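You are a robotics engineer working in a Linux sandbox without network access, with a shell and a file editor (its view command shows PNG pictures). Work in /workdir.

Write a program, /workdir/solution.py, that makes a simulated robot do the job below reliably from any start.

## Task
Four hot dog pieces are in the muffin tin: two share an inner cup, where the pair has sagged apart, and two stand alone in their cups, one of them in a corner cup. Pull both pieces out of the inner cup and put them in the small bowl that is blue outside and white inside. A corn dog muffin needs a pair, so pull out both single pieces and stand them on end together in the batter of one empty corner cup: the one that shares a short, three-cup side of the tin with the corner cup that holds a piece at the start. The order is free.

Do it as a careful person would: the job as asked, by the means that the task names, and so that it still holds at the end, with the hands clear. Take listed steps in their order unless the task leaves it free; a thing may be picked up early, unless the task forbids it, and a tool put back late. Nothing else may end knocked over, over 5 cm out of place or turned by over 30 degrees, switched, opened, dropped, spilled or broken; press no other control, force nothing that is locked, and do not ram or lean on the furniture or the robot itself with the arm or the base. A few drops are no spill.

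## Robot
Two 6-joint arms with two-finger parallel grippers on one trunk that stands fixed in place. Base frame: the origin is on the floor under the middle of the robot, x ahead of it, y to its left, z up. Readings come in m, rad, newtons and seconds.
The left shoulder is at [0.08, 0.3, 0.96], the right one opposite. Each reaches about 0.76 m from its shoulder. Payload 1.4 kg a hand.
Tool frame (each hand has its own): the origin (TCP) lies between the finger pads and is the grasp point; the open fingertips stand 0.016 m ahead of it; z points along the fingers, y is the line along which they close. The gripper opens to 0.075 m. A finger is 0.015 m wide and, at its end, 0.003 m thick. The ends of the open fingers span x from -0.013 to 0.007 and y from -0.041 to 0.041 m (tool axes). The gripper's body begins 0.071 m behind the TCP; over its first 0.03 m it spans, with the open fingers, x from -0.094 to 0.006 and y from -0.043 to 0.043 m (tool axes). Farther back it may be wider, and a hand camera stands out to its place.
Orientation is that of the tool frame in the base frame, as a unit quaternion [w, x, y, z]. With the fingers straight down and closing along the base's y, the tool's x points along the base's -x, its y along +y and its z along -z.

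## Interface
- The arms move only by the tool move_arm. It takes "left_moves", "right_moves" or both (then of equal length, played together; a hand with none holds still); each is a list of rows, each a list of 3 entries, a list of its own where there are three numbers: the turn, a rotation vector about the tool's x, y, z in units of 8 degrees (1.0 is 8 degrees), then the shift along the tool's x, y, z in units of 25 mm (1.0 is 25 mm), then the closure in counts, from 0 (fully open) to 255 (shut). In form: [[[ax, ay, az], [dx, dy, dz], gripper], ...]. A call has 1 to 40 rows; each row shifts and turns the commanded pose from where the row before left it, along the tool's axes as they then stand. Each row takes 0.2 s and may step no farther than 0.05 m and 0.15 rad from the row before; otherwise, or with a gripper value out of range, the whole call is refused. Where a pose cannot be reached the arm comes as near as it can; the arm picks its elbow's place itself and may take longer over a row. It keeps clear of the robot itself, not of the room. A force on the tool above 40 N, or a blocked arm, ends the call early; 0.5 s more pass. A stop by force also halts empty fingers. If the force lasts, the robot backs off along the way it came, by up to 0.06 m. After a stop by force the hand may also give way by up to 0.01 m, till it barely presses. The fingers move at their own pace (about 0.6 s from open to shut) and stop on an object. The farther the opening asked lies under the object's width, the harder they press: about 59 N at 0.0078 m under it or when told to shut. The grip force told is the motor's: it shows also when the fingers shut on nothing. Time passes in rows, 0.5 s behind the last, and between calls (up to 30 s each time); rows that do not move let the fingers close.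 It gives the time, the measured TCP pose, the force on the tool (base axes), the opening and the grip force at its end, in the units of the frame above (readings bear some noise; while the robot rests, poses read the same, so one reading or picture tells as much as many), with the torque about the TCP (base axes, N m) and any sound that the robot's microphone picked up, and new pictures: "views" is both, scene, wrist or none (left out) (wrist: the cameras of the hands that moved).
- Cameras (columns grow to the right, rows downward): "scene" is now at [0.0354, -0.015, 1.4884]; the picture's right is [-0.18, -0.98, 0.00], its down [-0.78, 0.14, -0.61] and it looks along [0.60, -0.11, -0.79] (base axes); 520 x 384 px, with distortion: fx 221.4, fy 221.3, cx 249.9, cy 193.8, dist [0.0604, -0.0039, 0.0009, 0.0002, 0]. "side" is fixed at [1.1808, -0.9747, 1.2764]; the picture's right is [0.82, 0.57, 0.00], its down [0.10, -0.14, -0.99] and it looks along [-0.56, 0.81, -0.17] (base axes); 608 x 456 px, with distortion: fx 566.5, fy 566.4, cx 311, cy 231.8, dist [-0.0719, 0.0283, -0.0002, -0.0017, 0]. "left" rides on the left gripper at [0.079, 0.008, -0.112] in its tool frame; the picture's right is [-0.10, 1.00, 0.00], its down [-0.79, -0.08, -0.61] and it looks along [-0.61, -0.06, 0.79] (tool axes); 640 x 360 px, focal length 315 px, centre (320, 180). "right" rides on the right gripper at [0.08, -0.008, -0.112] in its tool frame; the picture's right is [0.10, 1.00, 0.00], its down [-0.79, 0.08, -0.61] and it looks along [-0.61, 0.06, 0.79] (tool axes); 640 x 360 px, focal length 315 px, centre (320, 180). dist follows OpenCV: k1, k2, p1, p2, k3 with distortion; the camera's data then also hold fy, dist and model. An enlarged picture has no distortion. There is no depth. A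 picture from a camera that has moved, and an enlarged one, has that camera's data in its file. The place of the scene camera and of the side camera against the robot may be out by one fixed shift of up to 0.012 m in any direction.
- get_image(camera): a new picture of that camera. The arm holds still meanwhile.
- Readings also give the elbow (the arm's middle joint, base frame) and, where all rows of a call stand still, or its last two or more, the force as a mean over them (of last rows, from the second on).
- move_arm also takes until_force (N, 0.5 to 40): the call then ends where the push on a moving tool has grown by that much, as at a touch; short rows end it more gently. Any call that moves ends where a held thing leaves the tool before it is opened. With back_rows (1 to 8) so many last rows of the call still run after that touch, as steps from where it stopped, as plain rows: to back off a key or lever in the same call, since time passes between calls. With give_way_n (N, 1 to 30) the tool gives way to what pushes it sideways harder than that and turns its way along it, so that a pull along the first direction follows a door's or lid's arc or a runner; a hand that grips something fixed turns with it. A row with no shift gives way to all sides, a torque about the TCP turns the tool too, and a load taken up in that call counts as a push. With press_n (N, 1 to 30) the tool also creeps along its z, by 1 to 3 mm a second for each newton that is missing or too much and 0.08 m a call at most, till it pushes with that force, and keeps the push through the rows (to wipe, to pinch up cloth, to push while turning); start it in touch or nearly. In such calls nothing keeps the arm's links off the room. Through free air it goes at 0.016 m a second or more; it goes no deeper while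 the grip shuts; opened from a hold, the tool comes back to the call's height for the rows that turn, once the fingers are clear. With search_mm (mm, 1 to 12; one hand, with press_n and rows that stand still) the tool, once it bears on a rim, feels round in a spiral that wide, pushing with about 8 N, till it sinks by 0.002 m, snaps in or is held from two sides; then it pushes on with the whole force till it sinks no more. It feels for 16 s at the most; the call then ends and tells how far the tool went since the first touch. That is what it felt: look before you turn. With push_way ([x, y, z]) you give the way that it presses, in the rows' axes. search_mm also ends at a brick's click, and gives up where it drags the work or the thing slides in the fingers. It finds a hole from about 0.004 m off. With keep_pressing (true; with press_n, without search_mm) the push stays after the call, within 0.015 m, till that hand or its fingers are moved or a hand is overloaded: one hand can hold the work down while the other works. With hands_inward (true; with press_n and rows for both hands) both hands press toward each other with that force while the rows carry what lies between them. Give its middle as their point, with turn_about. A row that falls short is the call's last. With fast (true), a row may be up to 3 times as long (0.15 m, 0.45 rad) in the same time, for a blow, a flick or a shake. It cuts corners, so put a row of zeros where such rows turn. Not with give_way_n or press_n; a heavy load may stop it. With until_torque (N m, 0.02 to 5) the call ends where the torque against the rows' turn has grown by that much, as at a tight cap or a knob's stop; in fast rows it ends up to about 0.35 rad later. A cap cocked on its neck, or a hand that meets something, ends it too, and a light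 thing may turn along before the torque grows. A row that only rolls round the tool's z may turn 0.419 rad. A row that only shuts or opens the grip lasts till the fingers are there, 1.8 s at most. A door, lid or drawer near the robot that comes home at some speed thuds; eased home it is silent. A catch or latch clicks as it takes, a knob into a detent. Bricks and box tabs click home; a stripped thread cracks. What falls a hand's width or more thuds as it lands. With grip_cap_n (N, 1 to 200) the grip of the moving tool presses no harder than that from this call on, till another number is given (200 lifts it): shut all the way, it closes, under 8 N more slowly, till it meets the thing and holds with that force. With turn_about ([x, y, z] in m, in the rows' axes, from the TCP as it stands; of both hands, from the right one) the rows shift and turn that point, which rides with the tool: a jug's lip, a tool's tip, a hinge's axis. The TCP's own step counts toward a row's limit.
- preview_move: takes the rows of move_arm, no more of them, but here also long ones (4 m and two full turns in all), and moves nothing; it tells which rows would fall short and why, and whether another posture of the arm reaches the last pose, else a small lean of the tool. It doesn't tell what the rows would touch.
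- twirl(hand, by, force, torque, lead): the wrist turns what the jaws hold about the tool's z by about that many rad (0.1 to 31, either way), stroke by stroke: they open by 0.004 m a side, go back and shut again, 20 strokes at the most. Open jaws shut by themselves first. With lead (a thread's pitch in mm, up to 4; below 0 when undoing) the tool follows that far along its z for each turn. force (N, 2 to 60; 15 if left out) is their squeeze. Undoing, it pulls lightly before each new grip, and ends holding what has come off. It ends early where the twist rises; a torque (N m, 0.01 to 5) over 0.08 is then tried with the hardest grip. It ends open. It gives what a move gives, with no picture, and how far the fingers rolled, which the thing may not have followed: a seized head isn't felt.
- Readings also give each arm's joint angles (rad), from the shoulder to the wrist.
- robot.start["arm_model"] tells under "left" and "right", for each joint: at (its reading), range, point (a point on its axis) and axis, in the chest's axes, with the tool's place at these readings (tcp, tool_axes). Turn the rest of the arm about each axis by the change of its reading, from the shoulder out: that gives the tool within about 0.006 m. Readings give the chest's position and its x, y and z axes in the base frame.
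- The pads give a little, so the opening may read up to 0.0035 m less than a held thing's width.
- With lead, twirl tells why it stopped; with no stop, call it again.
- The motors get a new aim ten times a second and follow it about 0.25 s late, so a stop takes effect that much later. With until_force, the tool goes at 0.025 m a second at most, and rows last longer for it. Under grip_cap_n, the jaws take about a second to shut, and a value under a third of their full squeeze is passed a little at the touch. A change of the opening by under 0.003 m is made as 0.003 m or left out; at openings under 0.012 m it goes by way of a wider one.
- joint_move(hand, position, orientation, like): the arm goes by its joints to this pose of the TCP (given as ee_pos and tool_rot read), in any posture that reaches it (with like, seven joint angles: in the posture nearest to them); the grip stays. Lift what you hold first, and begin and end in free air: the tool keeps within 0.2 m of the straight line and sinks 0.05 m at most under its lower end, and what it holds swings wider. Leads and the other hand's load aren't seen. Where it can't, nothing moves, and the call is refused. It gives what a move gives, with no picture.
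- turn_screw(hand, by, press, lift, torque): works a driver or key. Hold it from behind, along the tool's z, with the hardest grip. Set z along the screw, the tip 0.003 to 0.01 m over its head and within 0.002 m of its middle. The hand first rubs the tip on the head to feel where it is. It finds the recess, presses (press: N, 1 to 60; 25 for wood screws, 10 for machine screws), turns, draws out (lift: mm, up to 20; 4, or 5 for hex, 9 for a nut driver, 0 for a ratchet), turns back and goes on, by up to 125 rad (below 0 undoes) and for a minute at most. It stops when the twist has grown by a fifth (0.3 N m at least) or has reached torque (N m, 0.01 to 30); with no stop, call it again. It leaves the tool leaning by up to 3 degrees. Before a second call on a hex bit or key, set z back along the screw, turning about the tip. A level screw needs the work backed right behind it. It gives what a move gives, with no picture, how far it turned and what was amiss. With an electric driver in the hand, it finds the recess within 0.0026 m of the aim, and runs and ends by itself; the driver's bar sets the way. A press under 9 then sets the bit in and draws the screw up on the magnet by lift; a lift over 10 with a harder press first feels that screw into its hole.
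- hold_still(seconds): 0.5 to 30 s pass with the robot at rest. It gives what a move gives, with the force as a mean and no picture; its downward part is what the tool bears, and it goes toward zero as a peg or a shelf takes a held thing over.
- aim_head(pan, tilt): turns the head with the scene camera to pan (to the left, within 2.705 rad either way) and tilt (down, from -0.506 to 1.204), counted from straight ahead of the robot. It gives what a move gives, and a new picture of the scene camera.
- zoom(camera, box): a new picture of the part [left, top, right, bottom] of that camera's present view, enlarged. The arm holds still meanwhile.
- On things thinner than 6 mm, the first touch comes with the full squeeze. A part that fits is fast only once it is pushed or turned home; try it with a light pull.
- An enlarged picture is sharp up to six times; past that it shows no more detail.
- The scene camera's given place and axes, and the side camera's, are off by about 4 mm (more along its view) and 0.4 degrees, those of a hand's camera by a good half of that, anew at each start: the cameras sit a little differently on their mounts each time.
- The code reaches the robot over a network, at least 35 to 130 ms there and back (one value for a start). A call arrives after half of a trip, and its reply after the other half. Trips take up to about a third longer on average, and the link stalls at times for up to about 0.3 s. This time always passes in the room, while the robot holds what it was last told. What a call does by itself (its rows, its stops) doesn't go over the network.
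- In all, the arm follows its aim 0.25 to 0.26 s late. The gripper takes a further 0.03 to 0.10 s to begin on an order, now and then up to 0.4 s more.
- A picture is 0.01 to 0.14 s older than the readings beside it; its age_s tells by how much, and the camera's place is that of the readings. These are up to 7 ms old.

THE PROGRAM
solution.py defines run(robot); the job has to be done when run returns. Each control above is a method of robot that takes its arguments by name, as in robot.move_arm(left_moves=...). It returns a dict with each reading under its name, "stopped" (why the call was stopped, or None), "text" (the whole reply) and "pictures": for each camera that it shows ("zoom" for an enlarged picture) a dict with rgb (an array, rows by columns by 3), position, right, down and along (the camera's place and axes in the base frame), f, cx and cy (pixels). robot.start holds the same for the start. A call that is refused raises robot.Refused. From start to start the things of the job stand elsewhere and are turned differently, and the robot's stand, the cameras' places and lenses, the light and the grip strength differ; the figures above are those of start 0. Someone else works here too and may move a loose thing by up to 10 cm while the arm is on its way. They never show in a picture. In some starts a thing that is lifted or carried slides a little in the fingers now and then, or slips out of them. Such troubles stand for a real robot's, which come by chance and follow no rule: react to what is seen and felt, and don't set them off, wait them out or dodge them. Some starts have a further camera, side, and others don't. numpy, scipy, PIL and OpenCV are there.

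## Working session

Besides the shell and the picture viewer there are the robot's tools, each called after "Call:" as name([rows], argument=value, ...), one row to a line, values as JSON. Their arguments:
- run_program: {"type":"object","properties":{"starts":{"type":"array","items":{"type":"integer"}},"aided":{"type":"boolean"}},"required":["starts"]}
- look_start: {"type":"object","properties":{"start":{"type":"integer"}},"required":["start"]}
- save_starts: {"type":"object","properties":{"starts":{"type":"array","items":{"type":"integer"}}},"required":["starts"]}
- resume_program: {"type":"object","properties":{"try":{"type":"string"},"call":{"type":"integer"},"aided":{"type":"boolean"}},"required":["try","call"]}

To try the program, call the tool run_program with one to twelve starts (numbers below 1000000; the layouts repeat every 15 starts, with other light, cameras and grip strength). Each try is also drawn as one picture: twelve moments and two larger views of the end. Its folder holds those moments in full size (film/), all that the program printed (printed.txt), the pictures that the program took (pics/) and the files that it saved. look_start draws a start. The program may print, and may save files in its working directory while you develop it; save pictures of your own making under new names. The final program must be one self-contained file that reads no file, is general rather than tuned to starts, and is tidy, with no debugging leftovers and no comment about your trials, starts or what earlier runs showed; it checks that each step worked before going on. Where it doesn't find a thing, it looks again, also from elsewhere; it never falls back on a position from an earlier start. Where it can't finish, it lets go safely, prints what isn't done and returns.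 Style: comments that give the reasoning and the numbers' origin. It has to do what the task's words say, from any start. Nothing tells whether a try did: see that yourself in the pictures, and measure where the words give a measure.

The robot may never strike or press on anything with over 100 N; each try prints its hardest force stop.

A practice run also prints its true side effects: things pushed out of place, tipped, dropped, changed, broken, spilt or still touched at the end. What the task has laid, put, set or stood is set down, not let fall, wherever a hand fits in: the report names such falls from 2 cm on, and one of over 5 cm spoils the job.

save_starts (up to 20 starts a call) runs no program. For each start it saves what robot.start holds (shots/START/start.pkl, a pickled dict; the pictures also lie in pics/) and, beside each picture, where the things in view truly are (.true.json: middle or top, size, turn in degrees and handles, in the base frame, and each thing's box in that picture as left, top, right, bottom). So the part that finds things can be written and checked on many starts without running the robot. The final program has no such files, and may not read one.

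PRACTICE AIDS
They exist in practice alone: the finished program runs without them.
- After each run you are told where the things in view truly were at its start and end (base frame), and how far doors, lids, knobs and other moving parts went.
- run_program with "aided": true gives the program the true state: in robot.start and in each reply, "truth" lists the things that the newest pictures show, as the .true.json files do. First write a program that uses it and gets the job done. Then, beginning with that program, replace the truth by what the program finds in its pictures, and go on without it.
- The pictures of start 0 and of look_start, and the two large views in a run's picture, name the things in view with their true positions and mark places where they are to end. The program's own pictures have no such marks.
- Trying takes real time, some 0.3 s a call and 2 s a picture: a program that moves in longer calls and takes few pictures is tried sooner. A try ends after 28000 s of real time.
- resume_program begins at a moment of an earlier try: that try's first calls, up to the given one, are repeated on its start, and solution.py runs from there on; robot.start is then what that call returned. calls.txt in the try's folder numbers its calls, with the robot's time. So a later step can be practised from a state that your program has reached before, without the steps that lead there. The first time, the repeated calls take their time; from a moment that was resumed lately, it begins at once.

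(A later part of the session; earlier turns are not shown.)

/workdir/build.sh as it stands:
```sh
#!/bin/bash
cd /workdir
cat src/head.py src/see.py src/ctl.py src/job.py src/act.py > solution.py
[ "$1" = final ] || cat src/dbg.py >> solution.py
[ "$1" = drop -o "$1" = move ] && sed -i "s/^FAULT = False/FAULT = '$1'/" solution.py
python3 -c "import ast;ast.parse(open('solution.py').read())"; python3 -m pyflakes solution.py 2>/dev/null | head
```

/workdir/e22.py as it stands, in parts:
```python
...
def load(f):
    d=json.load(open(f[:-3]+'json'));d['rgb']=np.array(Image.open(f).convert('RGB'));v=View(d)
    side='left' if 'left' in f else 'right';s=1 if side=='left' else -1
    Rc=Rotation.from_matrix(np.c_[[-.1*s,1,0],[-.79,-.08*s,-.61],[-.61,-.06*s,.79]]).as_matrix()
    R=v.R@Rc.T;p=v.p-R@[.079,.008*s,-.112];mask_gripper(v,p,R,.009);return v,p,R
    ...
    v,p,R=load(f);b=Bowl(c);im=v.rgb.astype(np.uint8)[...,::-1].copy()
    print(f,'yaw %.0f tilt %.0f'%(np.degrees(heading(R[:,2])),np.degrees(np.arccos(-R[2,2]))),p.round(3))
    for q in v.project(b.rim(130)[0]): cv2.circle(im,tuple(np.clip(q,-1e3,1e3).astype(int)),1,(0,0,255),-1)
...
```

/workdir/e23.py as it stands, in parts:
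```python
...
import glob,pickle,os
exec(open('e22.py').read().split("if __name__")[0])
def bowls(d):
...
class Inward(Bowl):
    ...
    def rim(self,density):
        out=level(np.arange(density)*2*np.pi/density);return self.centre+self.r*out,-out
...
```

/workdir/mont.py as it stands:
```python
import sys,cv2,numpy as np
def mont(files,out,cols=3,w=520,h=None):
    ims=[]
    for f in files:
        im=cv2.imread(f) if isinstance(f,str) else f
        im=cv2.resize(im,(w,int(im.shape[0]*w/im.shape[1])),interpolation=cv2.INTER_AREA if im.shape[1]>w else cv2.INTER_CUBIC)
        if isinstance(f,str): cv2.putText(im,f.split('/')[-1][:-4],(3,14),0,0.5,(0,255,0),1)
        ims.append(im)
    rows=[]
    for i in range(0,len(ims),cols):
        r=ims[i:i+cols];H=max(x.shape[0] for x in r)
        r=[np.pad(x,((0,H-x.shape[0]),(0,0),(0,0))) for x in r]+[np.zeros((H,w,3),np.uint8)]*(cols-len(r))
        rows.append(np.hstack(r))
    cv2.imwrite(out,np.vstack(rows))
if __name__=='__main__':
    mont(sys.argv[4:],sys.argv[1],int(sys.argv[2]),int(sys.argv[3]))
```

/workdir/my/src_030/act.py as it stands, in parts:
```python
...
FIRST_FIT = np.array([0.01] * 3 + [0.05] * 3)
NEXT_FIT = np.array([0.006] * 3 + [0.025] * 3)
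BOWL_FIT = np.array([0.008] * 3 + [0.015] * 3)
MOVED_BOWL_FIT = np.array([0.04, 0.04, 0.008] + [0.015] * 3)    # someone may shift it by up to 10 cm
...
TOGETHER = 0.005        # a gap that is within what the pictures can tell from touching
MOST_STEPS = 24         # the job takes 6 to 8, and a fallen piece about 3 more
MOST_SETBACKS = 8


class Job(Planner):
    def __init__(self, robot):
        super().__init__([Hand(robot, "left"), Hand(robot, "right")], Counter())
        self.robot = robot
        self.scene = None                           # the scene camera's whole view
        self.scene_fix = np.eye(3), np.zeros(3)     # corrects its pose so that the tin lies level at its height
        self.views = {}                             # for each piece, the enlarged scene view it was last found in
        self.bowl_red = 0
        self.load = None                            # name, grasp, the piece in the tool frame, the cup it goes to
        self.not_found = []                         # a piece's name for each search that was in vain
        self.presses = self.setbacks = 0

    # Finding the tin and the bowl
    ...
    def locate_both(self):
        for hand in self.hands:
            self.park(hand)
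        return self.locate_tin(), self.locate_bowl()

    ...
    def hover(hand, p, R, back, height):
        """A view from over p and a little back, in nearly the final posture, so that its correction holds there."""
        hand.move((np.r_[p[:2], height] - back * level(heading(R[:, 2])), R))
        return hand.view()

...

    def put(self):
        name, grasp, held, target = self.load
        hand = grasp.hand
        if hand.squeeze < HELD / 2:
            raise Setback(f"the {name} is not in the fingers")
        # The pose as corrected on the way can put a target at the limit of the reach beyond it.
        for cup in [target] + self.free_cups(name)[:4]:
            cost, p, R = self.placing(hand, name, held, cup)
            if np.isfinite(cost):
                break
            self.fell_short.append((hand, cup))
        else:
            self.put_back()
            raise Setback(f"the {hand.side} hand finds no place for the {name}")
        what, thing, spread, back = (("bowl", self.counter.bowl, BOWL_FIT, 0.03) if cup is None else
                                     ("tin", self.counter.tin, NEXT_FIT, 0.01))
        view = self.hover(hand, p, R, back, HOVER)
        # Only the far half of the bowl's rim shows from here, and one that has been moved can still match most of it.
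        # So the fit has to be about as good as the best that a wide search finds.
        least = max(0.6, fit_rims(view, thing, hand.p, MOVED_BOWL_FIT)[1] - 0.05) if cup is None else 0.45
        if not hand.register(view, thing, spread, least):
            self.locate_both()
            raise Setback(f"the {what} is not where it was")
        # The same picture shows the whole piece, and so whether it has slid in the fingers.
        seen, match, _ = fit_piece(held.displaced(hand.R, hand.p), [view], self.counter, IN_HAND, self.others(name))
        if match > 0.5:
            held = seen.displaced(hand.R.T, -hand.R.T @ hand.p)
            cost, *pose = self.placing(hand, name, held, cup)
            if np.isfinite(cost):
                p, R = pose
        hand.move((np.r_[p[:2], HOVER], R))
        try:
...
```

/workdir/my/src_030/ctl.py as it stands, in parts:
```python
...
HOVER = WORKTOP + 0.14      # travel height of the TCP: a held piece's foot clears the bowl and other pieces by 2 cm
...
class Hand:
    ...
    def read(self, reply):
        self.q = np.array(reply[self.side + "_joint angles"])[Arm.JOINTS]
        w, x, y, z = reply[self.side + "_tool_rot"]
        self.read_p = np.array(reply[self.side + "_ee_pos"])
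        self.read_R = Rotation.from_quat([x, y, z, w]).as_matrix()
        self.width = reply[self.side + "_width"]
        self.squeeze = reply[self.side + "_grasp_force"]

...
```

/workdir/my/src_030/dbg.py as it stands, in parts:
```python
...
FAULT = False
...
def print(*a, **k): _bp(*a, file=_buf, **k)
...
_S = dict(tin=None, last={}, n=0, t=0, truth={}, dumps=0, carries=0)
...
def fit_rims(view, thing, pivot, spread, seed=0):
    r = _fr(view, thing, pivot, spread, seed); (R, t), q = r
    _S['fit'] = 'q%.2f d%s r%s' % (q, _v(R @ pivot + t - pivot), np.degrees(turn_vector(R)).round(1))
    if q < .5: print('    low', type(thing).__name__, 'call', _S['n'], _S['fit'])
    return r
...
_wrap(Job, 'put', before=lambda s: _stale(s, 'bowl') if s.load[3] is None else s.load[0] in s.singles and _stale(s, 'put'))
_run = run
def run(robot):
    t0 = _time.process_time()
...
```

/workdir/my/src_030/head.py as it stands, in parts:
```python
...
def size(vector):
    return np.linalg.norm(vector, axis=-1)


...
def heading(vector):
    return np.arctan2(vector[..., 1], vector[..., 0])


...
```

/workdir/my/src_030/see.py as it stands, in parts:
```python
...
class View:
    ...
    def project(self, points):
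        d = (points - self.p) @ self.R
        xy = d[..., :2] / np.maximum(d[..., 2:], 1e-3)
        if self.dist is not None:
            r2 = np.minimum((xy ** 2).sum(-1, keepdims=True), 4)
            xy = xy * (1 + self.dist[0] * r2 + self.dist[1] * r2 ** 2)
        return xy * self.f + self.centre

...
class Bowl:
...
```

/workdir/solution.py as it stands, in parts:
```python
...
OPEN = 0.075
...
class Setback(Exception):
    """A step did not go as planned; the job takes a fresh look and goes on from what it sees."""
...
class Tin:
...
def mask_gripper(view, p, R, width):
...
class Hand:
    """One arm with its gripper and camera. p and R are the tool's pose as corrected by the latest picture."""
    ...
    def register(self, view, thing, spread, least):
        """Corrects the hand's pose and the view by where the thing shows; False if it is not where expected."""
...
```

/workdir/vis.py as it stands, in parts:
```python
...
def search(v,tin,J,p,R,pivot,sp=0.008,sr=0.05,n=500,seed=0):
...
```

View /workdir/my/o.png

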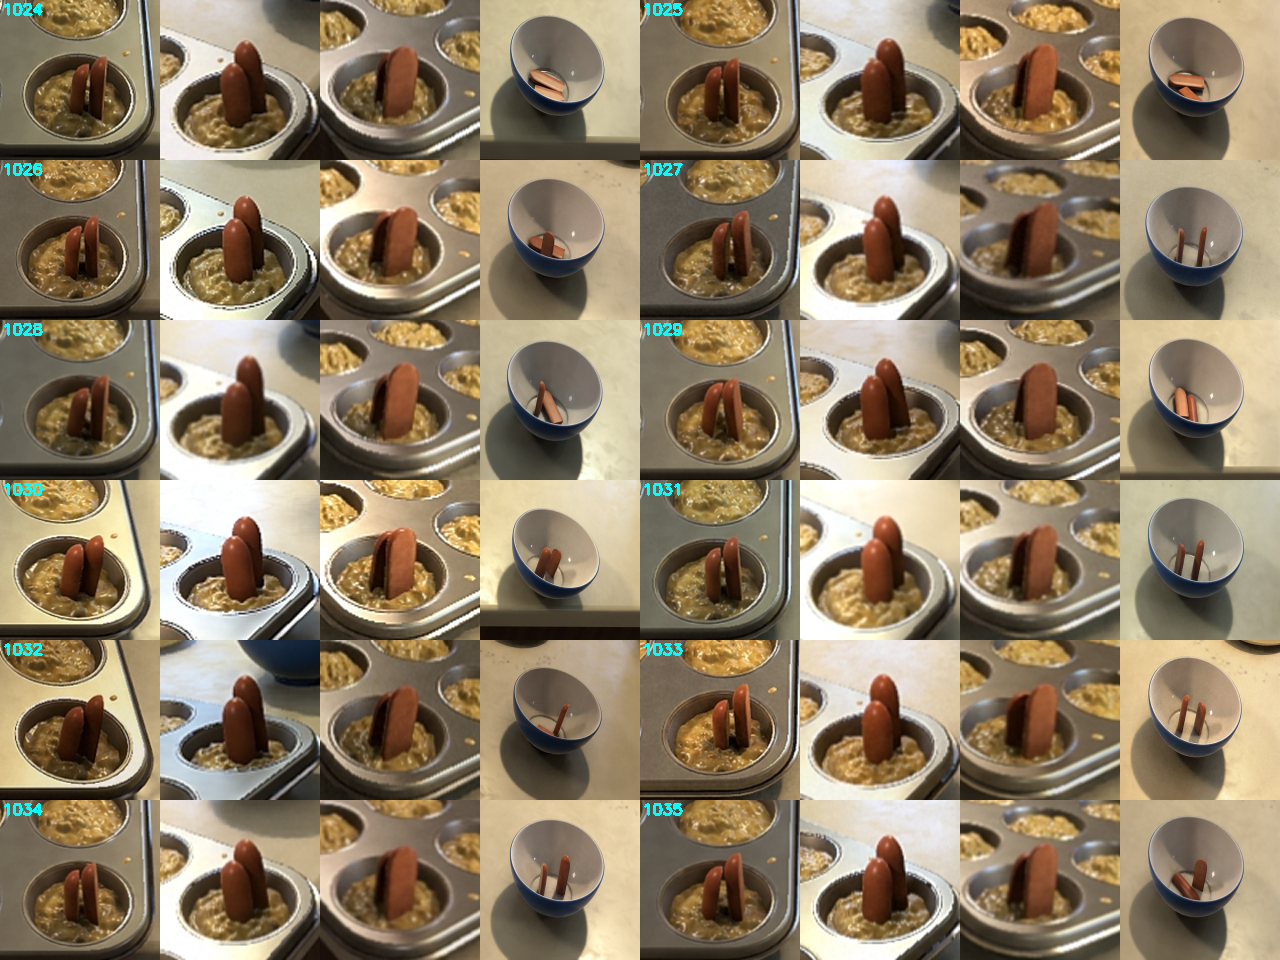

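View /workdir/runs/030_start1035/film.png

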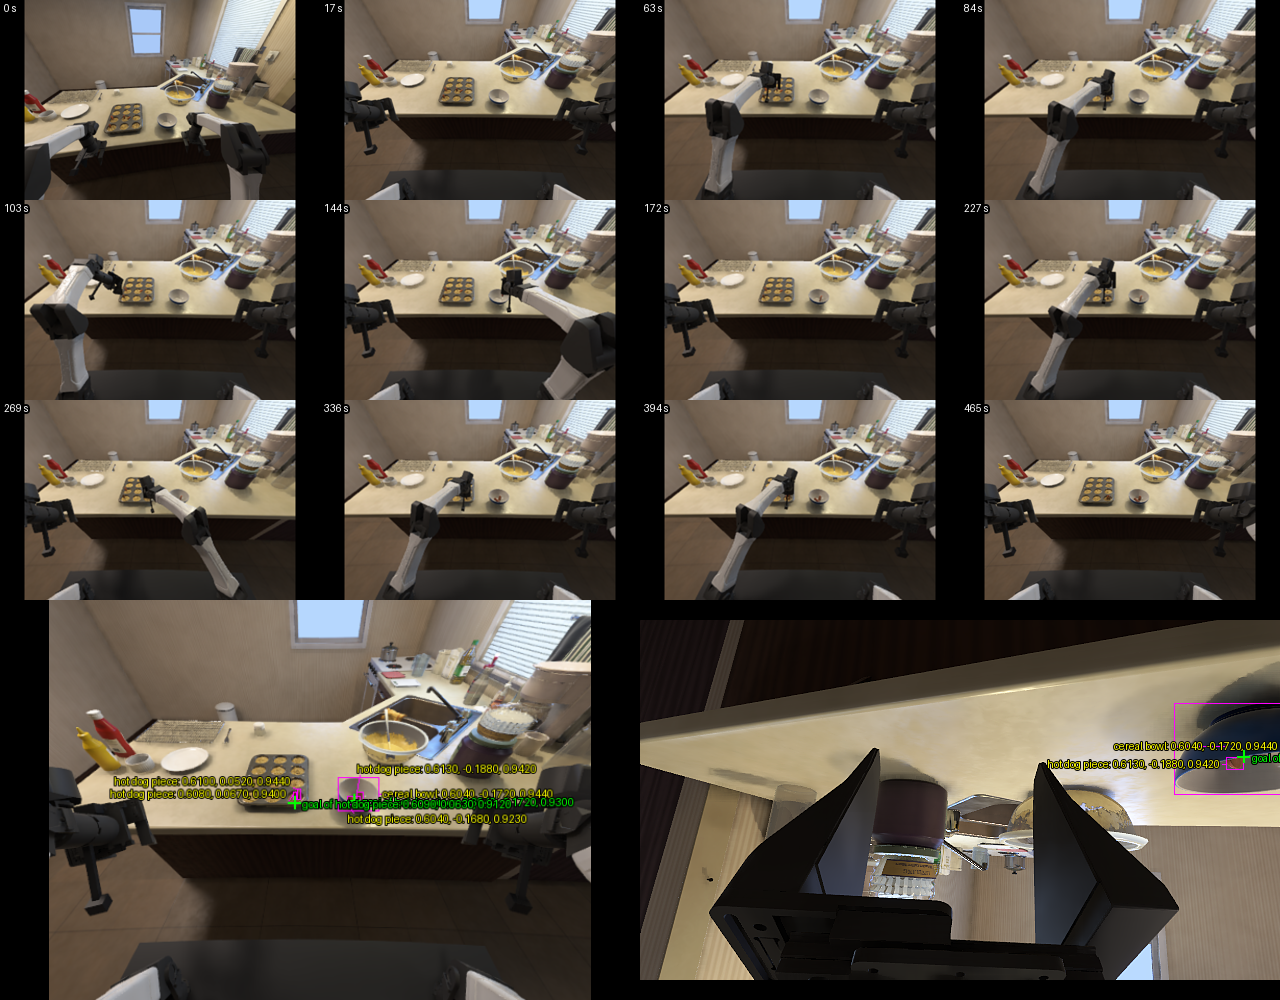

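Call:
run_program(starts=[1036,1037,1038,1039,1040,1041,1042,1043,1044,1045,1046,1047])

```text
start 1036: the program ran to its end; ended at 379 s after 229 calls; force stops 0; side effects: none; picture: runs/031_start1036/film.png
truly, at the start (base frame, m): hot dog piece middle [0.562, 0.159, 0.943], turned 8.0 degrees; cereal bowl middle [0.518, -0.202, 0.944], turned -136.0 degrees; hot dog piece middle [0.552, 0.123, 0.942], turned 174.0 degrees; hot dog piece middle [0.481, 0.249, 0.941], turned 0.0 degrees; near row first muffin cup top [0.472, 0.063, 0.912], turned 0.0 degrees; hot dog piece middle [0.565, 0.251, 0.945], turned -14.0 degrees; muffin tin middle [0.598, 0.15, 0.925], turned 0.0 degrees
truly, at the end (base frame, m): hot dog piece middle [0.505, -0.217, 0.947], turned -46.0 degrees; cereal bowl middle [0.518, -0.202, 0.944], turned -136.0 degrees; hot dog piece middle [0.529, -0.192, 0.942], turned 146.0 degrees; hot dog piece middle [0.47, 0.069, 0.941], turned 0.0 degrees; near row first muffin cup top [0.472, 0.063, 0.912], turned 0.0 degrees; hot dog piece middle [0.469, 0.057, 0.945], turned 0.0 degrees; muffin tin middle [0.598, 0.15, 0.925], turned 0.0 degrees
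Done.

start 1037: the program ran to its end; ended at 492 s after 297 calls; force stops 0; side effects: none; picture: runs/031_start1037/film.png
truly, at the start (base frame, m): hot dog piece middle [0.684, 0.142, 0.943], turned 8.0 degrees; cereal bowl middle [0.624, -0.147, 0.944], turned -143.0 degrees; hot dog piece middle [0.674, 0.106, 0.942], turned 174.0 degrees; hot dog piece middle [0.603, 0.232, 0.941], turned 0.0 degrees; near row first muffin cup top [0.594, 0.046, 0.912], turned 0.0 degrees; hot dog piece middle [0.687, 0.234, 0.945], turned -14.0 degrees; muffin tin middle [0.72, 0.133, 0.925], turned 0.0 degrees
truly, at the end (base frame, m): hot dog piece middle [0.657, -0.242, 0.947], turned 36.0 degrees; cereal bowl middle [0.648, -0.232, 0.944], turned -144.0 degrees; hot dog piece middle [0.646, -0.217, 0.942], turned 171.0 degrees; hot dog piece middle [0.592, 0.049, 0.941], turned -12.0 degrees; near row first muffin cup top [0.594, 0.046, 0.912], turned 0.0 degrees; hot dog piece middle [0.59, 0.034, 0.945], turned -16.0 degrees
Setback: the bowl is not where it was
Done.

start 1038: the program ran to its end; ended at 356 s after 213 calls; force stops 0; side effects: none; picture: runs/031_start1038/film.png
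truly, at the start (base frame, m): hot dog piece middle [0.588, 0.059, 0.943], turned 8.0 degrees; cereal bowl middle [0.464, -0.208, 0.944], turned -2.0 degrees; hot dog piece middle [0.578, 0.023, 0.942], turned 174.0 degrees; hot dog piece middle [0.507, 0.149, 0.941], turned 0.0 degrees; near row first muffin cup top [0.498, -0.037, 0.912], turned 0.0 degrees; hot dog piece middle [0.591, 0.151, 0.945], turned -14.0 degrees; muffin tin middle [0.624, 0.05, 0.925], turned 0.0 degrees
truly, at the end (base frame, m): hot dog piece middle [0.453, -0.22, 0.947], turned -49.0 degrees; cereal bowl middle [0.464, -0.208, 0.944], turned -1.0 degrees; hot dog piece middle [0.453, -0.195, 0.923], turned 113.0 degrees; hot dog piece middle [0.497, -0.036, 0.94], turned -1.0 degrees; near row first muffin cup top [0.498, -0.037, 0.912], turned 0.0 degrees; hot dog piece middle [0.499, -0.049, 0.944], turned 1.0 degrees
Setback: stopped in row 1 (left hand): the held thing left the tool; the commanded pose is now the measured one
Done.

start 1039: the program ran to its end; ended at 336 s after 196 calls; force stops 0; side effects: none; picture: runs/031_start1039/film.png
truly, at the start (base frame, m): hot dog piece middle [0.583, 0.059, 0.943], turned 8.0 degrees; cereal bowl middle [0.556, -0.256, 0.944], turned 30.0 degrees; hot dog piece middle [0.573, 0.023, 0.942], turned 174.0 degrees; hot dog piece middle [0.502, 0.149, 0.941], turned 0.0 degrees; near row first muffin cup top [0.493, -0.037, 0.912], turned 0.0 degrees; hot dog piece middle [0.586, 0.151, 0.945], turned -14.0 degrees; muffin tin middle [0.619, 0.05, 0.925], turned 0.0 degrees
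truly, at the end (base frame, m): hot dog piece middle [0.559, -0.27, 0.947], turned 7.0 degrees; cereal bowl middle [0.556, -0.256, 0.944], turned 30.0 degrees; hot dog piece middle [0.55, -0.245, 0.942], turned -163.0 degrees; hot dog piece middle [0.489, -0.037, 0.94], turned -3.0 degrees; near row first muffin cup top [0.493, -0.037, 0.912], turned 0.0 degrees; hot dog piece middle [0.488, -0.052, 0.945], turned -17.0 degrees
Done.

start 1040: the program ran to its end; ended at 442 s after 256 calls; force stops 0; side effects: none; picture: runs/031_start1040/film.png
truly, at the start (base frame, m): hot dog piece middle [0.634, 0.102, 0.943], turned 8.0 degrees; cereal bowl middle [0.594, -0.211, 0.944], turned -52.0 degrees; hot dog piece middle [0.624, 0.066, 0.942], turned 174.0 degrees; hot dog piece middle [0.553, 0.192, 0.941], turned 0.0 degrees; near row first muffin cup top [0.544, 0.006, 0.912], turned 0.0 degrees; hot dog piece middle [0.637, 0.194, 0.945], turned -14.0 degrees; muffin tin middle [0.67, 0.093, 0.925], turned 0.0 degrees
truly, at the end (base frame, m): hot dog piece middle [0.602, -0.206, 0.923], turned 5.0 degrees; cereal bowl middle [0.594, -0.211, 0.944], turned -52.0 degrees; hot dog piece middle [0.575, -0.219, 0.923], turned -169.0 degrees; hot dog piece middle [0.544, 0.009, 0.941], turned -3.0 degrees; near row first muffin cup top [0.544, 0.006, 0.912], turned 0.0 degrees; hot dog piece middle [0.541, -0.005, 0.948], turned -9.0 degrees
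Done.

start 1041: the program ran to its end; ended at 448 s after 266 calls; force stops 0; side effects: none; picture: runs/031_start1041/film.png
truly, at the start (base frame, m): hot dog piece middle [0.589, 0.109, 0.943], turned 8.0 degrees; cereal bowl middle [0.655, -0.218, 0.944], turned 15.0 degrees; hot dog piece middle [0.579, 0.073, 0.942], turned 174.0 degrees; hot dog piece middle [0.508, 0.199, 0.941], turned 0.0 degrees; near row first muffin cup top [0.499, 0.013, 0.912], turned 0.0 degrees; hot dog piece middle [0.592, 0.201, 0.945], turned -14.0 degrees; muffin tin middle [0.625, 0.1, 0.925], turned 0.0 degrees
truly, at the end (base frame, m): hot dog piece middle [0.651, -0.233, 0.947], turned -32.0 degrees; cereal bowl middle [0.655, -0.218, 0.944], turned 15.0 degrees; hot dog piece middle [0.649, -0.203, 0.942], turned -147.0 degrees; hot dog piece middle [0.496, 0.016, 0.94], turned -3.0 degrees; near row first muffin cup top [0.499, 0.013, 0.912], turned 0.0 degrees; hot dog piece middle [0.495, 0.003, 0.947], turned -3.0 degrees
Done.

start 1042: the program ran to its end; ended at 459 s after 266 calls; force stops 0; side effects: none; picture: runs/031_start1042/film.png
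truly, at the start (base frame, m): hot dog piece middle [0.684, 0.198, 0.943], turned 8.0 degrees; cereal bowl middle [0.676, -0.149, 0.944], turned -35.0 degrees; hot dog piece middle [0.674, 0.162, 0.942], turned 174.0 degrees; hot dog piece middle [0.603, 0.288, 0.941], turned 0.0 degrees; near row first muffin cup top [0.594, 0.102, 0.912], turned 0.0 degrees; hot dog piece middle [0.687, 0.29, 0.945], turned -14.0 degrees; muffin tin middle [0.72, 0.189, 0.925], turned 0.0 degrees
truly, at the end (base frame, m): hot dog piece middle [0.676, -0.163, 0.947], turned -14.0 degrees; cereal bowl middle [0.676, -0.149, 0.944], turned -35.0 degrees; hot dog piece middle [0.664, -0.14, 0.942], turned -137.0 degrees; hot dog piece middle [0.592, 0.102, 0.941], turned -13.0 degrees; near row first muffin cup top [0.594, 0.102, 0.912], turned 0.0 degrees; hot dog piece middle [0.594, 0.087, 0.944], turned -16.0 degrees
Done.

start 1043: the program ran to its end; ended at 446 s after 270 calls; force stops 0; side effects: none; picture: runs/031_start1043/film.png
truly, at the start (base frame, m): hot dog piece middle [0.634, 0.09, 0.943], turned 8.0 degrees; cereal bowl middle [0.591, -0.232, 0.944], turned 3.0 degrees; hot dog piece middle [0.624, 0.054, 0.942], turned 174.0 degrees; hot dog piece middle [0.553, 0.18, 0.941], turned 0.0 degrees; near row first muffin cup top [0.544, -0.006, 0.912], turned 0.0 degrees; hot dog piece middle [0.637, 0.182, 0.945], turned -14.0 degrees; muffin tin middle [0.67, 0.081, 0.925], turned 0.0 degrees
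truly, at the end (base frame, m): hot dog piece middle [0.598, -0.237, 0.923], turned -16.0 degrees; cereal bowl middle [0.591, -0.232, 0.944], turned 3.0 degrees; hot dog piece middle [0.575, -0.231, 0.923], turned -1.0 degrees; hot dog piece middle [0.543, -0.002, 0.94], turned -9.0 degrees; near row first muffin cup top [0.544, -0.006, 0.912], turned 0.0 degrees; hot dog piece middle [0.54, -0.016, 0.947], turned -9.0 degrees
Done.

start 1044: the program ran to its end; ended at 505 s after 305 calls; force stops 0; side effects: none; picture: runs/031_start1044/film.png
truly, at the start (base frame, m): hot dog piece middle [0.634, 0.052, 0.943], turned 8.0 degrees; cereal bowl middle [0.568, -0.251, 0.944], turned -22.0 degrees; hot dog piece middle [0.624, 0.016, 0.942], turned 174.0 degrees; hot dog piece middle [0.553, 0.142, 0.941], turned 0.0 degrees; near row first muffin cup top [0.544, -0.044, 0.912], turned 0.0 degrees; hot dog piece middle [0.637, 0.144, 0.945], turned -14.0 degrees; muffin tin middle [0.67, 0.043, 0.925], turned 0.0 degrees
truly, at the end (base frame, m): hot dog piece middle [0.567, -0.227, 0.928], turned -37.0 degrees; cereal bowl middle [0.568, -0.251, 0.944], turned -22.0 degrees; hot dog piece middle [0.558, -0.263, 0.942], turned 142.0 degrees; hot dog piece middle [0.542, -0.04, 0.941], turned -5.0 degrees; near row first muffin cup top [0.544, -0.044, 0.912], turned 0.0 degrees; hot dog piece middle [0.541, -0.057, 0.945], turned -8.0 degrees
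Setback: the bowl is not where it was
Setback: the bowl is not where it was
Setback: the bowl is not where it was
Setback: the bowl is not where it was
Setback: the bowl is not where it was
Setback: the bowl is not where it was
Done.

start 1045: the program ran to its end; ended at 371 s after 226 calls; force stops 0; side effects: none; picture: runs/031_start1045/film.png
truly, at the start (base frame, m): hot dog piece middle [0.634, -0.047, 0.943], turned 8.0 degrees; cereal bowl middle [0.536, -0.358, 0.944], turned -176.0 degrees; hot dog piece middle [0.624, -0.083, 0.942], turned 174.0 degrees; hot dog piece middle [0.553, 0.043, 0.941], turned 0.0 degrees; near row first muffin cup top [0.544, -0.143, 0.912], turned 0.0 degrees; hot dog piece middle [0.637, 0.045, 0.945], turned -14.0 degrees; muffin tin middle [0.67, -0.056, 0.925], turned 0.0 degrees
truly, at the end (base frame, m): hot dog piece middle [0.534, -0.374, 0.947], turned 7.0 degrees; cereal bowl middle [0.536, -0.358, 0.944], turned -176.0 degrees; hot dog piece middle [0.524, -0.35, 0.942], turned -159.0 degrees; hot dog piece middle [0.538, -0.143, 0.942], turned 3.0 degrees; near row first muffin cup top [0.544, -0.143, 0.912], turned 0.0 degrees; hot dog piece middle [0.542, -0.155, 0.944], turned 4.0 degrees
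Done.

start 1046: the program ran to its end; ended at 444 s after 266 calls; force stops 0; side effects: none; picture: runs/031_start1046/film.png
truly, at the start (base frame, m): hot dog piece middle [0.634, 0.157, 0.943], turned 8.0 degrees; cereal bowl middle [0.599, -0.207, 0.944], turned -166.0 degrees; hot dog piece middle [0.624, 0.121, 0.942], turned 174.0 degrees; hot dog piece middle [0.553, 0.247, 0.941], turned 0.0 degrees; near row first muffin cup top [0.544, 0.061, 0.912], turned 0.0 degrees; hot dog piece middle [0.637, 0.249, 0.945], turned -14.0 degrees; muffin tin middle [0.67, 0.148, 0.925], turned 0.0 degrees
truly, at the end (base frame, m): hot dog piece middle [0.605, -0.202, 0.947], turned -19.0 degrees; cereal bowl middle [0.599, -0.207, 0.944], turned -165.0 degrees; hot dog piece middle [0.599, -0.222, 0.942], turned 177.0 degrees; hot dog piece middle [0.543, 0.062, 0.94], turned -4.0 degrees; near row first muffin cup top [0.544, 0.061, 0.912], turned 0.0 degrees; hot dog piece middle [0.542, 0.048, 0.944], turned -4.0 degrees
Done.

start 1047: the program ran to its end; ended at 329 s after 192 calls; force stops 0; side effects: none; picture: runs/031_start1047/film.png
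truly, at the start (base frame, m): hot dog piece middle [0.634, -0.088, 0.943], turned 8.0 degrees; cereal bowl middle [0.627, -0.399, 0.944], turned 121.0 degrees; hot dog piece middle [0.624, -0.124, 0.942], turned 174.0 degrees; hot dog piece middle [0.553, 0.002, 0.941], turned 0.0 degrees; near row first muffin cup top [0.544, -0.184, 0.912], turned 0.0 degrees; hot dog piece middle [0.637, 0.004, 0.945], turned -14.0 degrees; muffin tin middle [0.67, -0.097, 0.925], turned 0.0 degrees
truly, at the end (base frame, m): hot dog piece middle [0.618, -0.413, 0.947], turned -24.0 degrees; cereal bowl middle [0.627, -0.399, 0.944], turned 121.0 degrees; hot dog piece middle [0.631, -0.38, 0.942], turned 154.0 degrees; hot dog piece middle [0.541, -0.179, 0.941], turned -3.0 degrees; near row first muffin cup top [0.544, -0.184, 0.912], turned 0.0 degrees; hot dog piece middle [0.543, -0.191, 0.945], turned -2.0 degrees
Done.
```

```bash
cd /workdir; ls runs/031_start1044/pics/*.png | xargs -n1 basename | tr '\n' ' '; echo; ls runs/031_start1038/pics/*.png | xargs -n1 basename | tr '\n' ' '; cat > e30.py <<'E'
exec(open('e23.py').read().rsplit("if __name__",1)[0])
c=np.array([.568,-.251]);ims=[]
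for f in sorted(glob.glob('runs/031_start1044/pics/*_left.png')+glob.glob('runs/031_start1044/pics/*_right.png')):
    v,p,R=load(f)
    if not(size(p[:2]-c)<.075 and abs(p[2]-HOVER)<.03): continue
    b=Bowl(c);im=v.rgb.astype(np.uint8)[...,::-1].copy()
    print(f[-13:],'yaw %.0f tilt %.0f'%(np.degrees(heading(R[:,2])),np.degrees(np.arccos(-R[2,2]))),p.round(3),end=' ')
    for q in v.project(b.rim(90)[0]): cv2.circle(im,tuple(np.clip(q,-1e3,1e3).astype(int)),1,(0,0,255),-1)
    for sp,seed in ((BOWL_FIT,0),(BOWL_FIT,1),(BOWL_FIT,2),(MOVED_BOWL_FIT,0)):
        (M,t),q=fit_rims(v,b,p,sp,seed);print('| %.2f'%q,((M@p+t-p)*1e3).round(),end=' ')
        if not seed:
            for q in v.project(b.rim(90)[0]@M.T+t): cv2.circle(im,tuple(np.clip(q,-1e3,1e3).astype(int)),1,(0,255,0) if sp is BOWL_FIT else (255,0,0),-1)
    print();im=im[:200].copy();cv2.putText(im,f[-13:],(2,195),0,.45,(255,255,0),1);ims.append(im)
if len(ims)%2: ims.append(0*ims[0])
cv2.imwrite('my/o.png',np.vstack([np.hstack(ims[k:k+2]) for k in range(0,len(ims),2)]))
E
echo; python3 e30.py
```

```text
000_left.png 000_right.png 000_scene.png 000_side.png 006_left.png 012_right.png 013_scene.png 014_zoom.png 015_scene.png 016_zoom.png 018_left.png 022_right.png 027_left.png 044_left.png 059_zoom.png 060_zoom.png 062_left.png 066_right.png 071_right.png 086_right.png 089_zoom.png 090_zoom.png 093_right.png 096_zoom.png 097_zoom.png 100_right.png 103_zoom.png 104_zoom.png 107_right.png 121_zoom.png 122_zoom.png 124_left.png 128_right.png 132_left.png 154_left.png 172_zoom.png 173_zoom.png 176_left.png 179_right.png 183_right.png 198_right.png 201_zoom.png 202_zoom.png 205_right.png 207_zoom.png 208_zoom.png 211_right.png 214_zoom.png 215_zoom.png 218_right.png 231_zoom.png 232_zoom.png 234_left.png 238_right.png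 241_left.png 256_left.png 271_zoom.png 272_zoom.png 274_left.png 277_right.png 281_left.png 296_left.png 310_zoom.png 311_zoom.png 313_left.png 316_right.png 319_left.png 337_zoom.png 338_zoom.png 340_left.png 344_right.png 
000_left.png 000_right.png 000_scene.png 000_side.png 004_left.png 009_right.png 010_scene.png 011_zoom.png 012_scene.png 013_zoom.png 015_left.png 019_right.png 024_left.png 040_left.png 056_zoom.png 057_zoom.png 059_left.png 063_right.png 068_right.png 094_right.png 109_zoom.png 110_zoom.png 112_left.png 116_right.png 120_left.png 135_left.png 154_zoom.png 155_zoom.png 157_left.png 161_right.png 165_left.png 195_left.png 210_zoom.png 211_zoom.png 214_left.png 217_right.png 221_right.png 238_zoom.png 239_zoom.png 241_left.png 244_right.png 
086_right.png yaw 37 tilt 60 [ 0.549 -0.287  1.047] | 0.49 [-0. -0.  7.] | 0.49 [-0. -0.  7.] | 0.49 [-0. -0.  7.] | 0.46 [0. 6. 7.] 
093_right.png yaw 7 tilt 60 [ 0.533 -0.266  1.048] | 0.39 [2. 4. 6.] | 0.39 [2. 4. 6.] | 0.39 [2. 4. 6.] | 0.07 [25.  9.  5.] 
100_right.png yaw -8 tilt 60 [ 0.53  -0.257  1.047] | 0.56 [2. 3. 5.] | 0.56 [2. 3. 5.] | 0.56 [2. 3. 5.] | 0.38 [ 100. -100.    9.] 
107_right.png yaw 52 tilt 60 [ 0.56  -0.29   1.049] | 0.56 [1. 1. 6.] | 0.56 [1. 1. 6.] | 0.56 [1. 1. 6.] | 0.54 [1. 3. 6.] 
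198_right.png yaw -8 tilt 55 [ 0.537 -0.264  1.05 ] | 0.12 [ 2.  3. 23.] | 0.12 [ 1.  3. 23.] | 0.12 [ 1.  3. 23.] | 0.14 [ 29. -30.   8.] 
205_right.png yaw -23 tilt 55 [ 0.537 -0.251  1.048] | 0.54 [2. 3. 4.] | 0.54 [2. 3. 4.] | 0.54 [2. 3. 4.] | 0.14 [ 20. -16.   5.] 
211_right.png yaw -8 tilt 56 [ 0.539 -0.265  1.052] | 0.39 [-8. 13.  9.] | 0.39 [-8. 13.  9.] | 0.39 [-8. 13.  9.] | 0.12 [ 54. -30.   5.] 
218_right.png yaw 52 tilt 55 [ 0.563 -0.289  1.05 ] | 0.68 [2. 0. 6.] | 0.68 [2. 0. 6.] | 0.68 [2. 0. 6.] | 0.68 [2. 0. 6.] 
```

View /workdir/my/o.png

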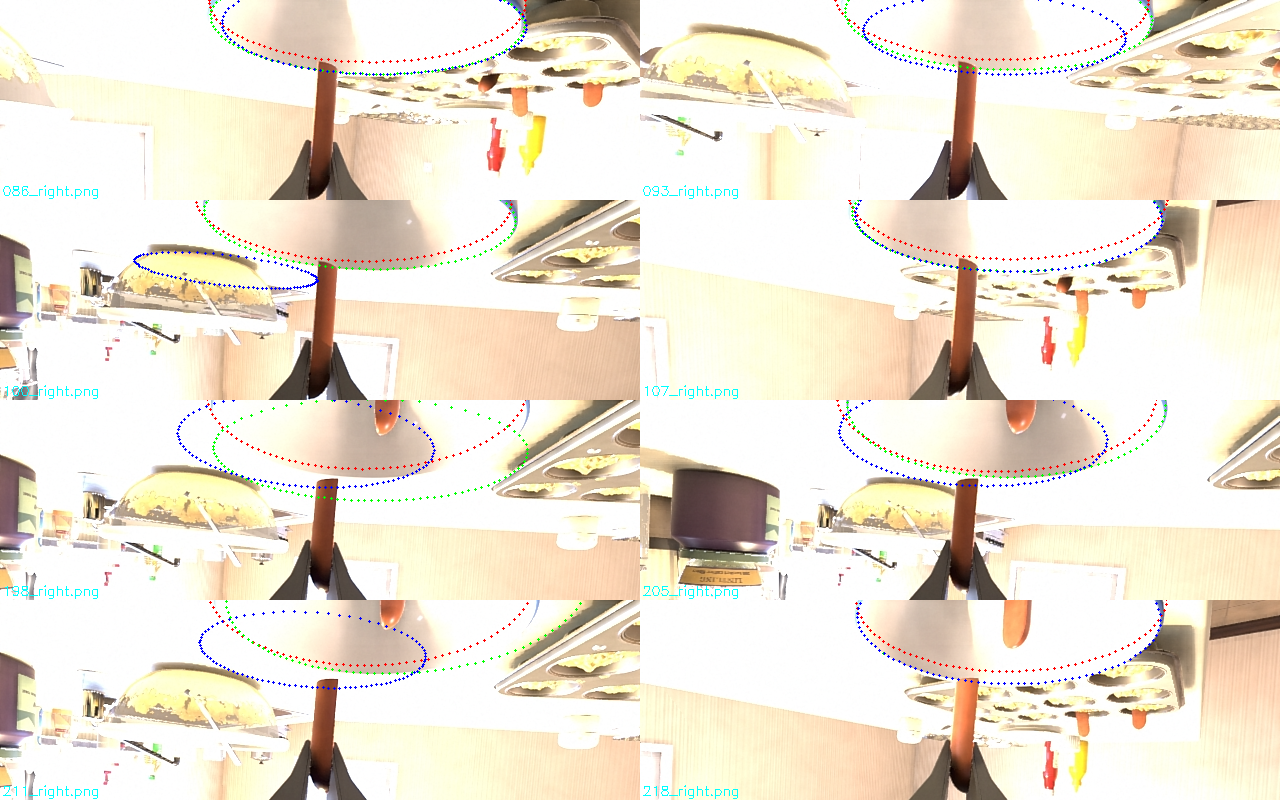

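```bash
cd /workdir && sed -n '120,210p' runs/031_start1038/calls.txt | awk '{printf "%s:%s%s ", $1,$2,($4=="move_arm"?"":"("$4")")}'; echo; P=runs/031_start1038/pics; python3 mont.py my/o.png 2 640 $P/120_left.png $P/135_left.png $P/157_left.png $P/165_left.png $P/195_left.png $P/214_left.png; ls runs/031_start1038/film
```

```text
120:205.9 121:206.7 122:207.5 123:208.3 124:209.2 125:211.0 126:212.9 127:214.3 128:215.6 129:218.8 130:218.9(zoom) 131:219.5(zoom) 132:222.6 133:223.4 134:226.8 135:229.7 136:230.5 137:233.9 138:240.1 139:240.9 140:242.8 141:244.2 142:245.2 143:246.2 144:247.0 145:247.8 146:248.6 147:250.4 148:252.3 149:253.4(hold_still) 150:254.8 151:255.8 152:257.0(hold_still) 153:257.8 154:259.2 155:260.3(hold_still) 156:261.1 157:266.7 158:267.8(hold_still) 159:269.1 160:270.1 161:271.2(hold_still) 162:272.4 163:273.5(hold_still) 164:275.3 165:276.7 166:278.9 167:279.7 168:281.2 169:282.6 170:283.7 171:284.7 172:285.7 173:286.5 174:287.3 175:288.1 176:289.1 177:290.9 178:292.3 179:293.5 180:296.8 181:296.8(zoom) 182:297.4(zoom) 183:300.5 184:301.3 185:304.6 186:307.1 187:307.9 188:311.0 189:319.8 190:320.6 191:322.2 192:323.6 193:324.6 194:325.6 195:326.6 196:327.4 197:328.2 198:330.6 199:331.4 200:332.5(hold_still) 201:333.5 202:335.3 203:336.9 204:338.1 205:340.9 206:341.0(zoom) 207:341.7(zoom) 208:345.0 209:345.8 210:349.3 
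00_0s.png
01_13s.png
02_56s.png
03_75s.png
04_96s.png
05_118s.png
06_149s.png
07_180s.png
08_213s.png
09_253s.png
10_320s.png
11_356s.png
```

View /workdir/my/o.png

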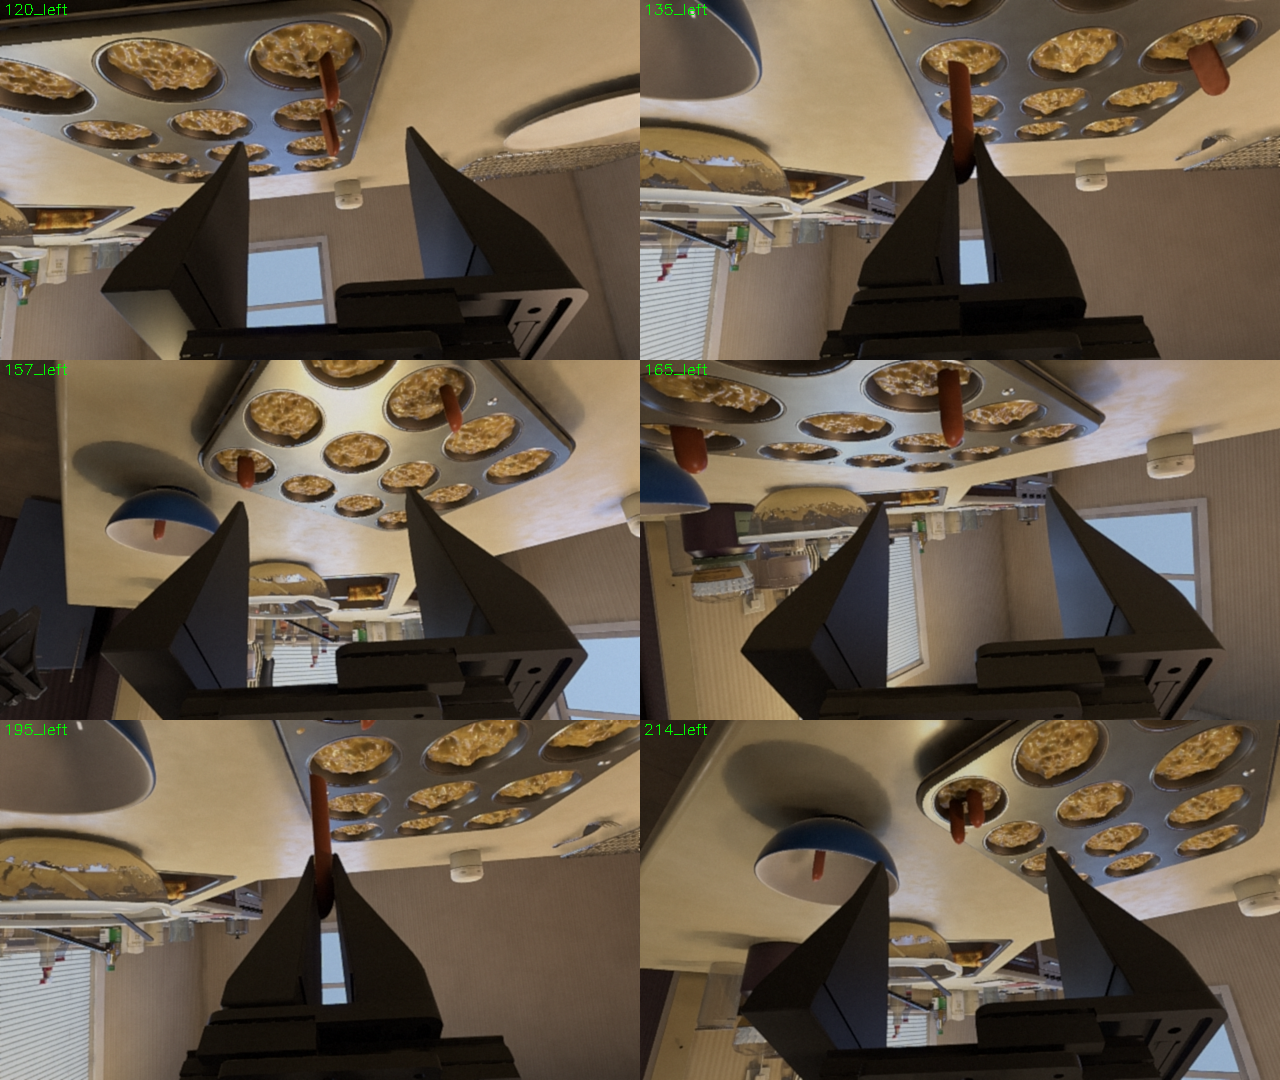

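```bash
cd /workdir && python3 - <<'E'
def rep(path, pairs):
    s=open(path).read()
    for a,b in pairs:
        assert s.count(a)==1,(a,s.count(a))
        s=s.replace(a,b)
    open(path,'w').write(s)
s=open('src/act.py').read()
old=s[s.index('        what, thing, spread, back = '):s.index('        # The same picture shows the whole piece')]
rep('src/act.py',[
(old,'''        view = self.over_bowl(hand, p, R) if cup is None else self.over_cup(hand, p, R)
'''),
('''    def put(self):
''','''    def over_cup(self, hand, p, R):
        view = self.hover(hand, p, R, 0.01, HOVER)
        if not hand.register(view, self.counter.tin, NEXT_FIT, 0.45):
            self.locate_both()
            raise Setback("the tin is not where it was")
        return view

    def over_bowl(self, hand, p, R):
        """The hand's view from over the bowl, once it is sure that the bowl is still there.

        Only the far half of the rim shows from here, and a bowl that has been moved can still match most of that, so
        the fit has to be about as good as the best of a wide search. But glare can wash out the white rim. If the head
        then finds the bowl unmoved, a poorer fit will do, and after a second time the hand's last correction.
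        """
        bowl, view = self.counter.bowl, self.hover(hand, p, R, 0.03, HOVER)
        least = 0.45 if self.false_alarms else max(0.6, fit_rims(view, bowl, hand.p, MOVED_BOWL_FIT)[1] - 0.05)
        if not hand.register(view, bowl, BOWL_FIT, least) and self.false_alarms < 2:
            self.locate_both()
            moved = size(self.counter.bowl.centre - bowl.centre) > 0.01
            self.false_alarms = 0 if moved else self.false_alarms + 1
            raise Setback("the bowl is not where it was" if moved else "the hand's camera does not make out the bowl")
        self.false_alarms = 0
        return view

    def put(self):
'''),
('''        self.presses = self.setbacks = 0
''','''        self.false_alarms = 0                       # times in a row that a hand missed a bowl which had not moved
        self.presses = self.setbacks = 0
'''),
('''MOST_STEPS = 24         # the job takes 6 to 8, and a fallen piece about 3 more
MOST_SETBACKS = 8
''','''MOST_STEPS = 26         # the job takes 6 to 8, a fallen piece about 3 more, and a setback 1
MOST_SETBACKS = 10
'''),
])
rep('src/dbg.py',[("_run = run\n","""_reg = Hand.register
Hand.register = lambda s, v, th, sp, least: (print('   blind', fit_rims(v, th, s.p, sp)[1] and _S['fit']), False)[1] if FAULT == 'blind' and isinstance(th, Bowl) else _reg(s, v, th, sp, least)
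_run = run
""")])
rep('build.sh',[('[ "$1" = drop -o "$1" = move ]','[ "$1" = drop -o "$1" = move -o "$1" = blind ]')])
E
./build.sh final; awk 'length>120' solution.py; cat > e31.py <<'E'
# offline: exposure of hand cameras over all runs; tin fit quality in the brightest
exec(open('e23.py').read().rsplit("if __name__",1)[0])
L=[]
for d in sorted(glob.glob('runs/02[1-9]_*')+glob.glob('runs/03*')):
    for s in ('left','right'):
        fs=sorted(glob.glob(d+'/pics/*_%s.png'%s))[2:8]
        if fs:
            ims=[np.array(Image.open(f).convert('RGB').resize((160,90))) for f in fs]
            L.append((np.mean([(im.min(2)>245).mean() for im in ims]),np.mean(ims),d,s))
L.sort(reverse=True);print(len(L),np.percentile([l[1] for l in L],[0,2,10,50,90,98,100]).round())
for l in L[:8]: print('%.2f %.0f'%l[:2],*l[2:])
tin=Tin([.67,.043],0)
for f in sorted(glob.glob('runs/031_start1044/pics/*_right.png'))[2:]:
    v,p,R=load(f)
    if size(p[:2]-[.568,-.251])<.075: continue
    v.free[:]=1;mask_gripper(v,p,R,OPEN)
    print(f[-13:],p.round(2),'clip %.2f'%(v.rgb.min(2)>245).mean(),'q %.2f'%fit_rims(v,tin,p,FIRST_FIT)[1])
E
python3 e31.py
```

```text
264 [ 72.  89.  99. 113. 128. 139. 197.]
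0.30 197 runs/031_start1044 right
0.18 170 runs/027_start133 left
0.08 148 runs/026_start125 right
0.07 149 runs/024_start115 right
0.06 126 runs/026_start122 left
0.06 128 runs/025_start1005 left
0.05 122 runs/027_start122 left
0.05 125 runs/023_start19 left
022_right.png [ 0.5  -0.02  1.06] clip 0.27 q 0.70
066_right.png [ 0.5  -0.02  1.05] clip 0.23 q 0.69
071_right.png [0.49 0.04 1.03] clip 0.34 q 0.65
128_right.png [ 0.5  -0.02  1.06] clip 0.27 q 0.70
179_right.png [ 0.51 -0.01  1.06] clip 0.27 q 0.71
183_right.png [0.5  0.04 1.02] clip 0.34 q 0.62
238_right.png [0.51 0.03 1.05] clip 0.25 q 0.64
277_right.png [ 0.5  -0.05  1.06] clip 0.26 q 0.69
316_right.png [ 0.47 -0.14  1.08] clip 0.33 q 0.67
344_right.png [ 0.47 -0.14  1.08] clip 0.24 q 0.70
```

```bash
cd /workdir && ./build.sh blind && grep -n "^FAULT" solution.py
```

```text
1625:FAULT = 'blind'
```

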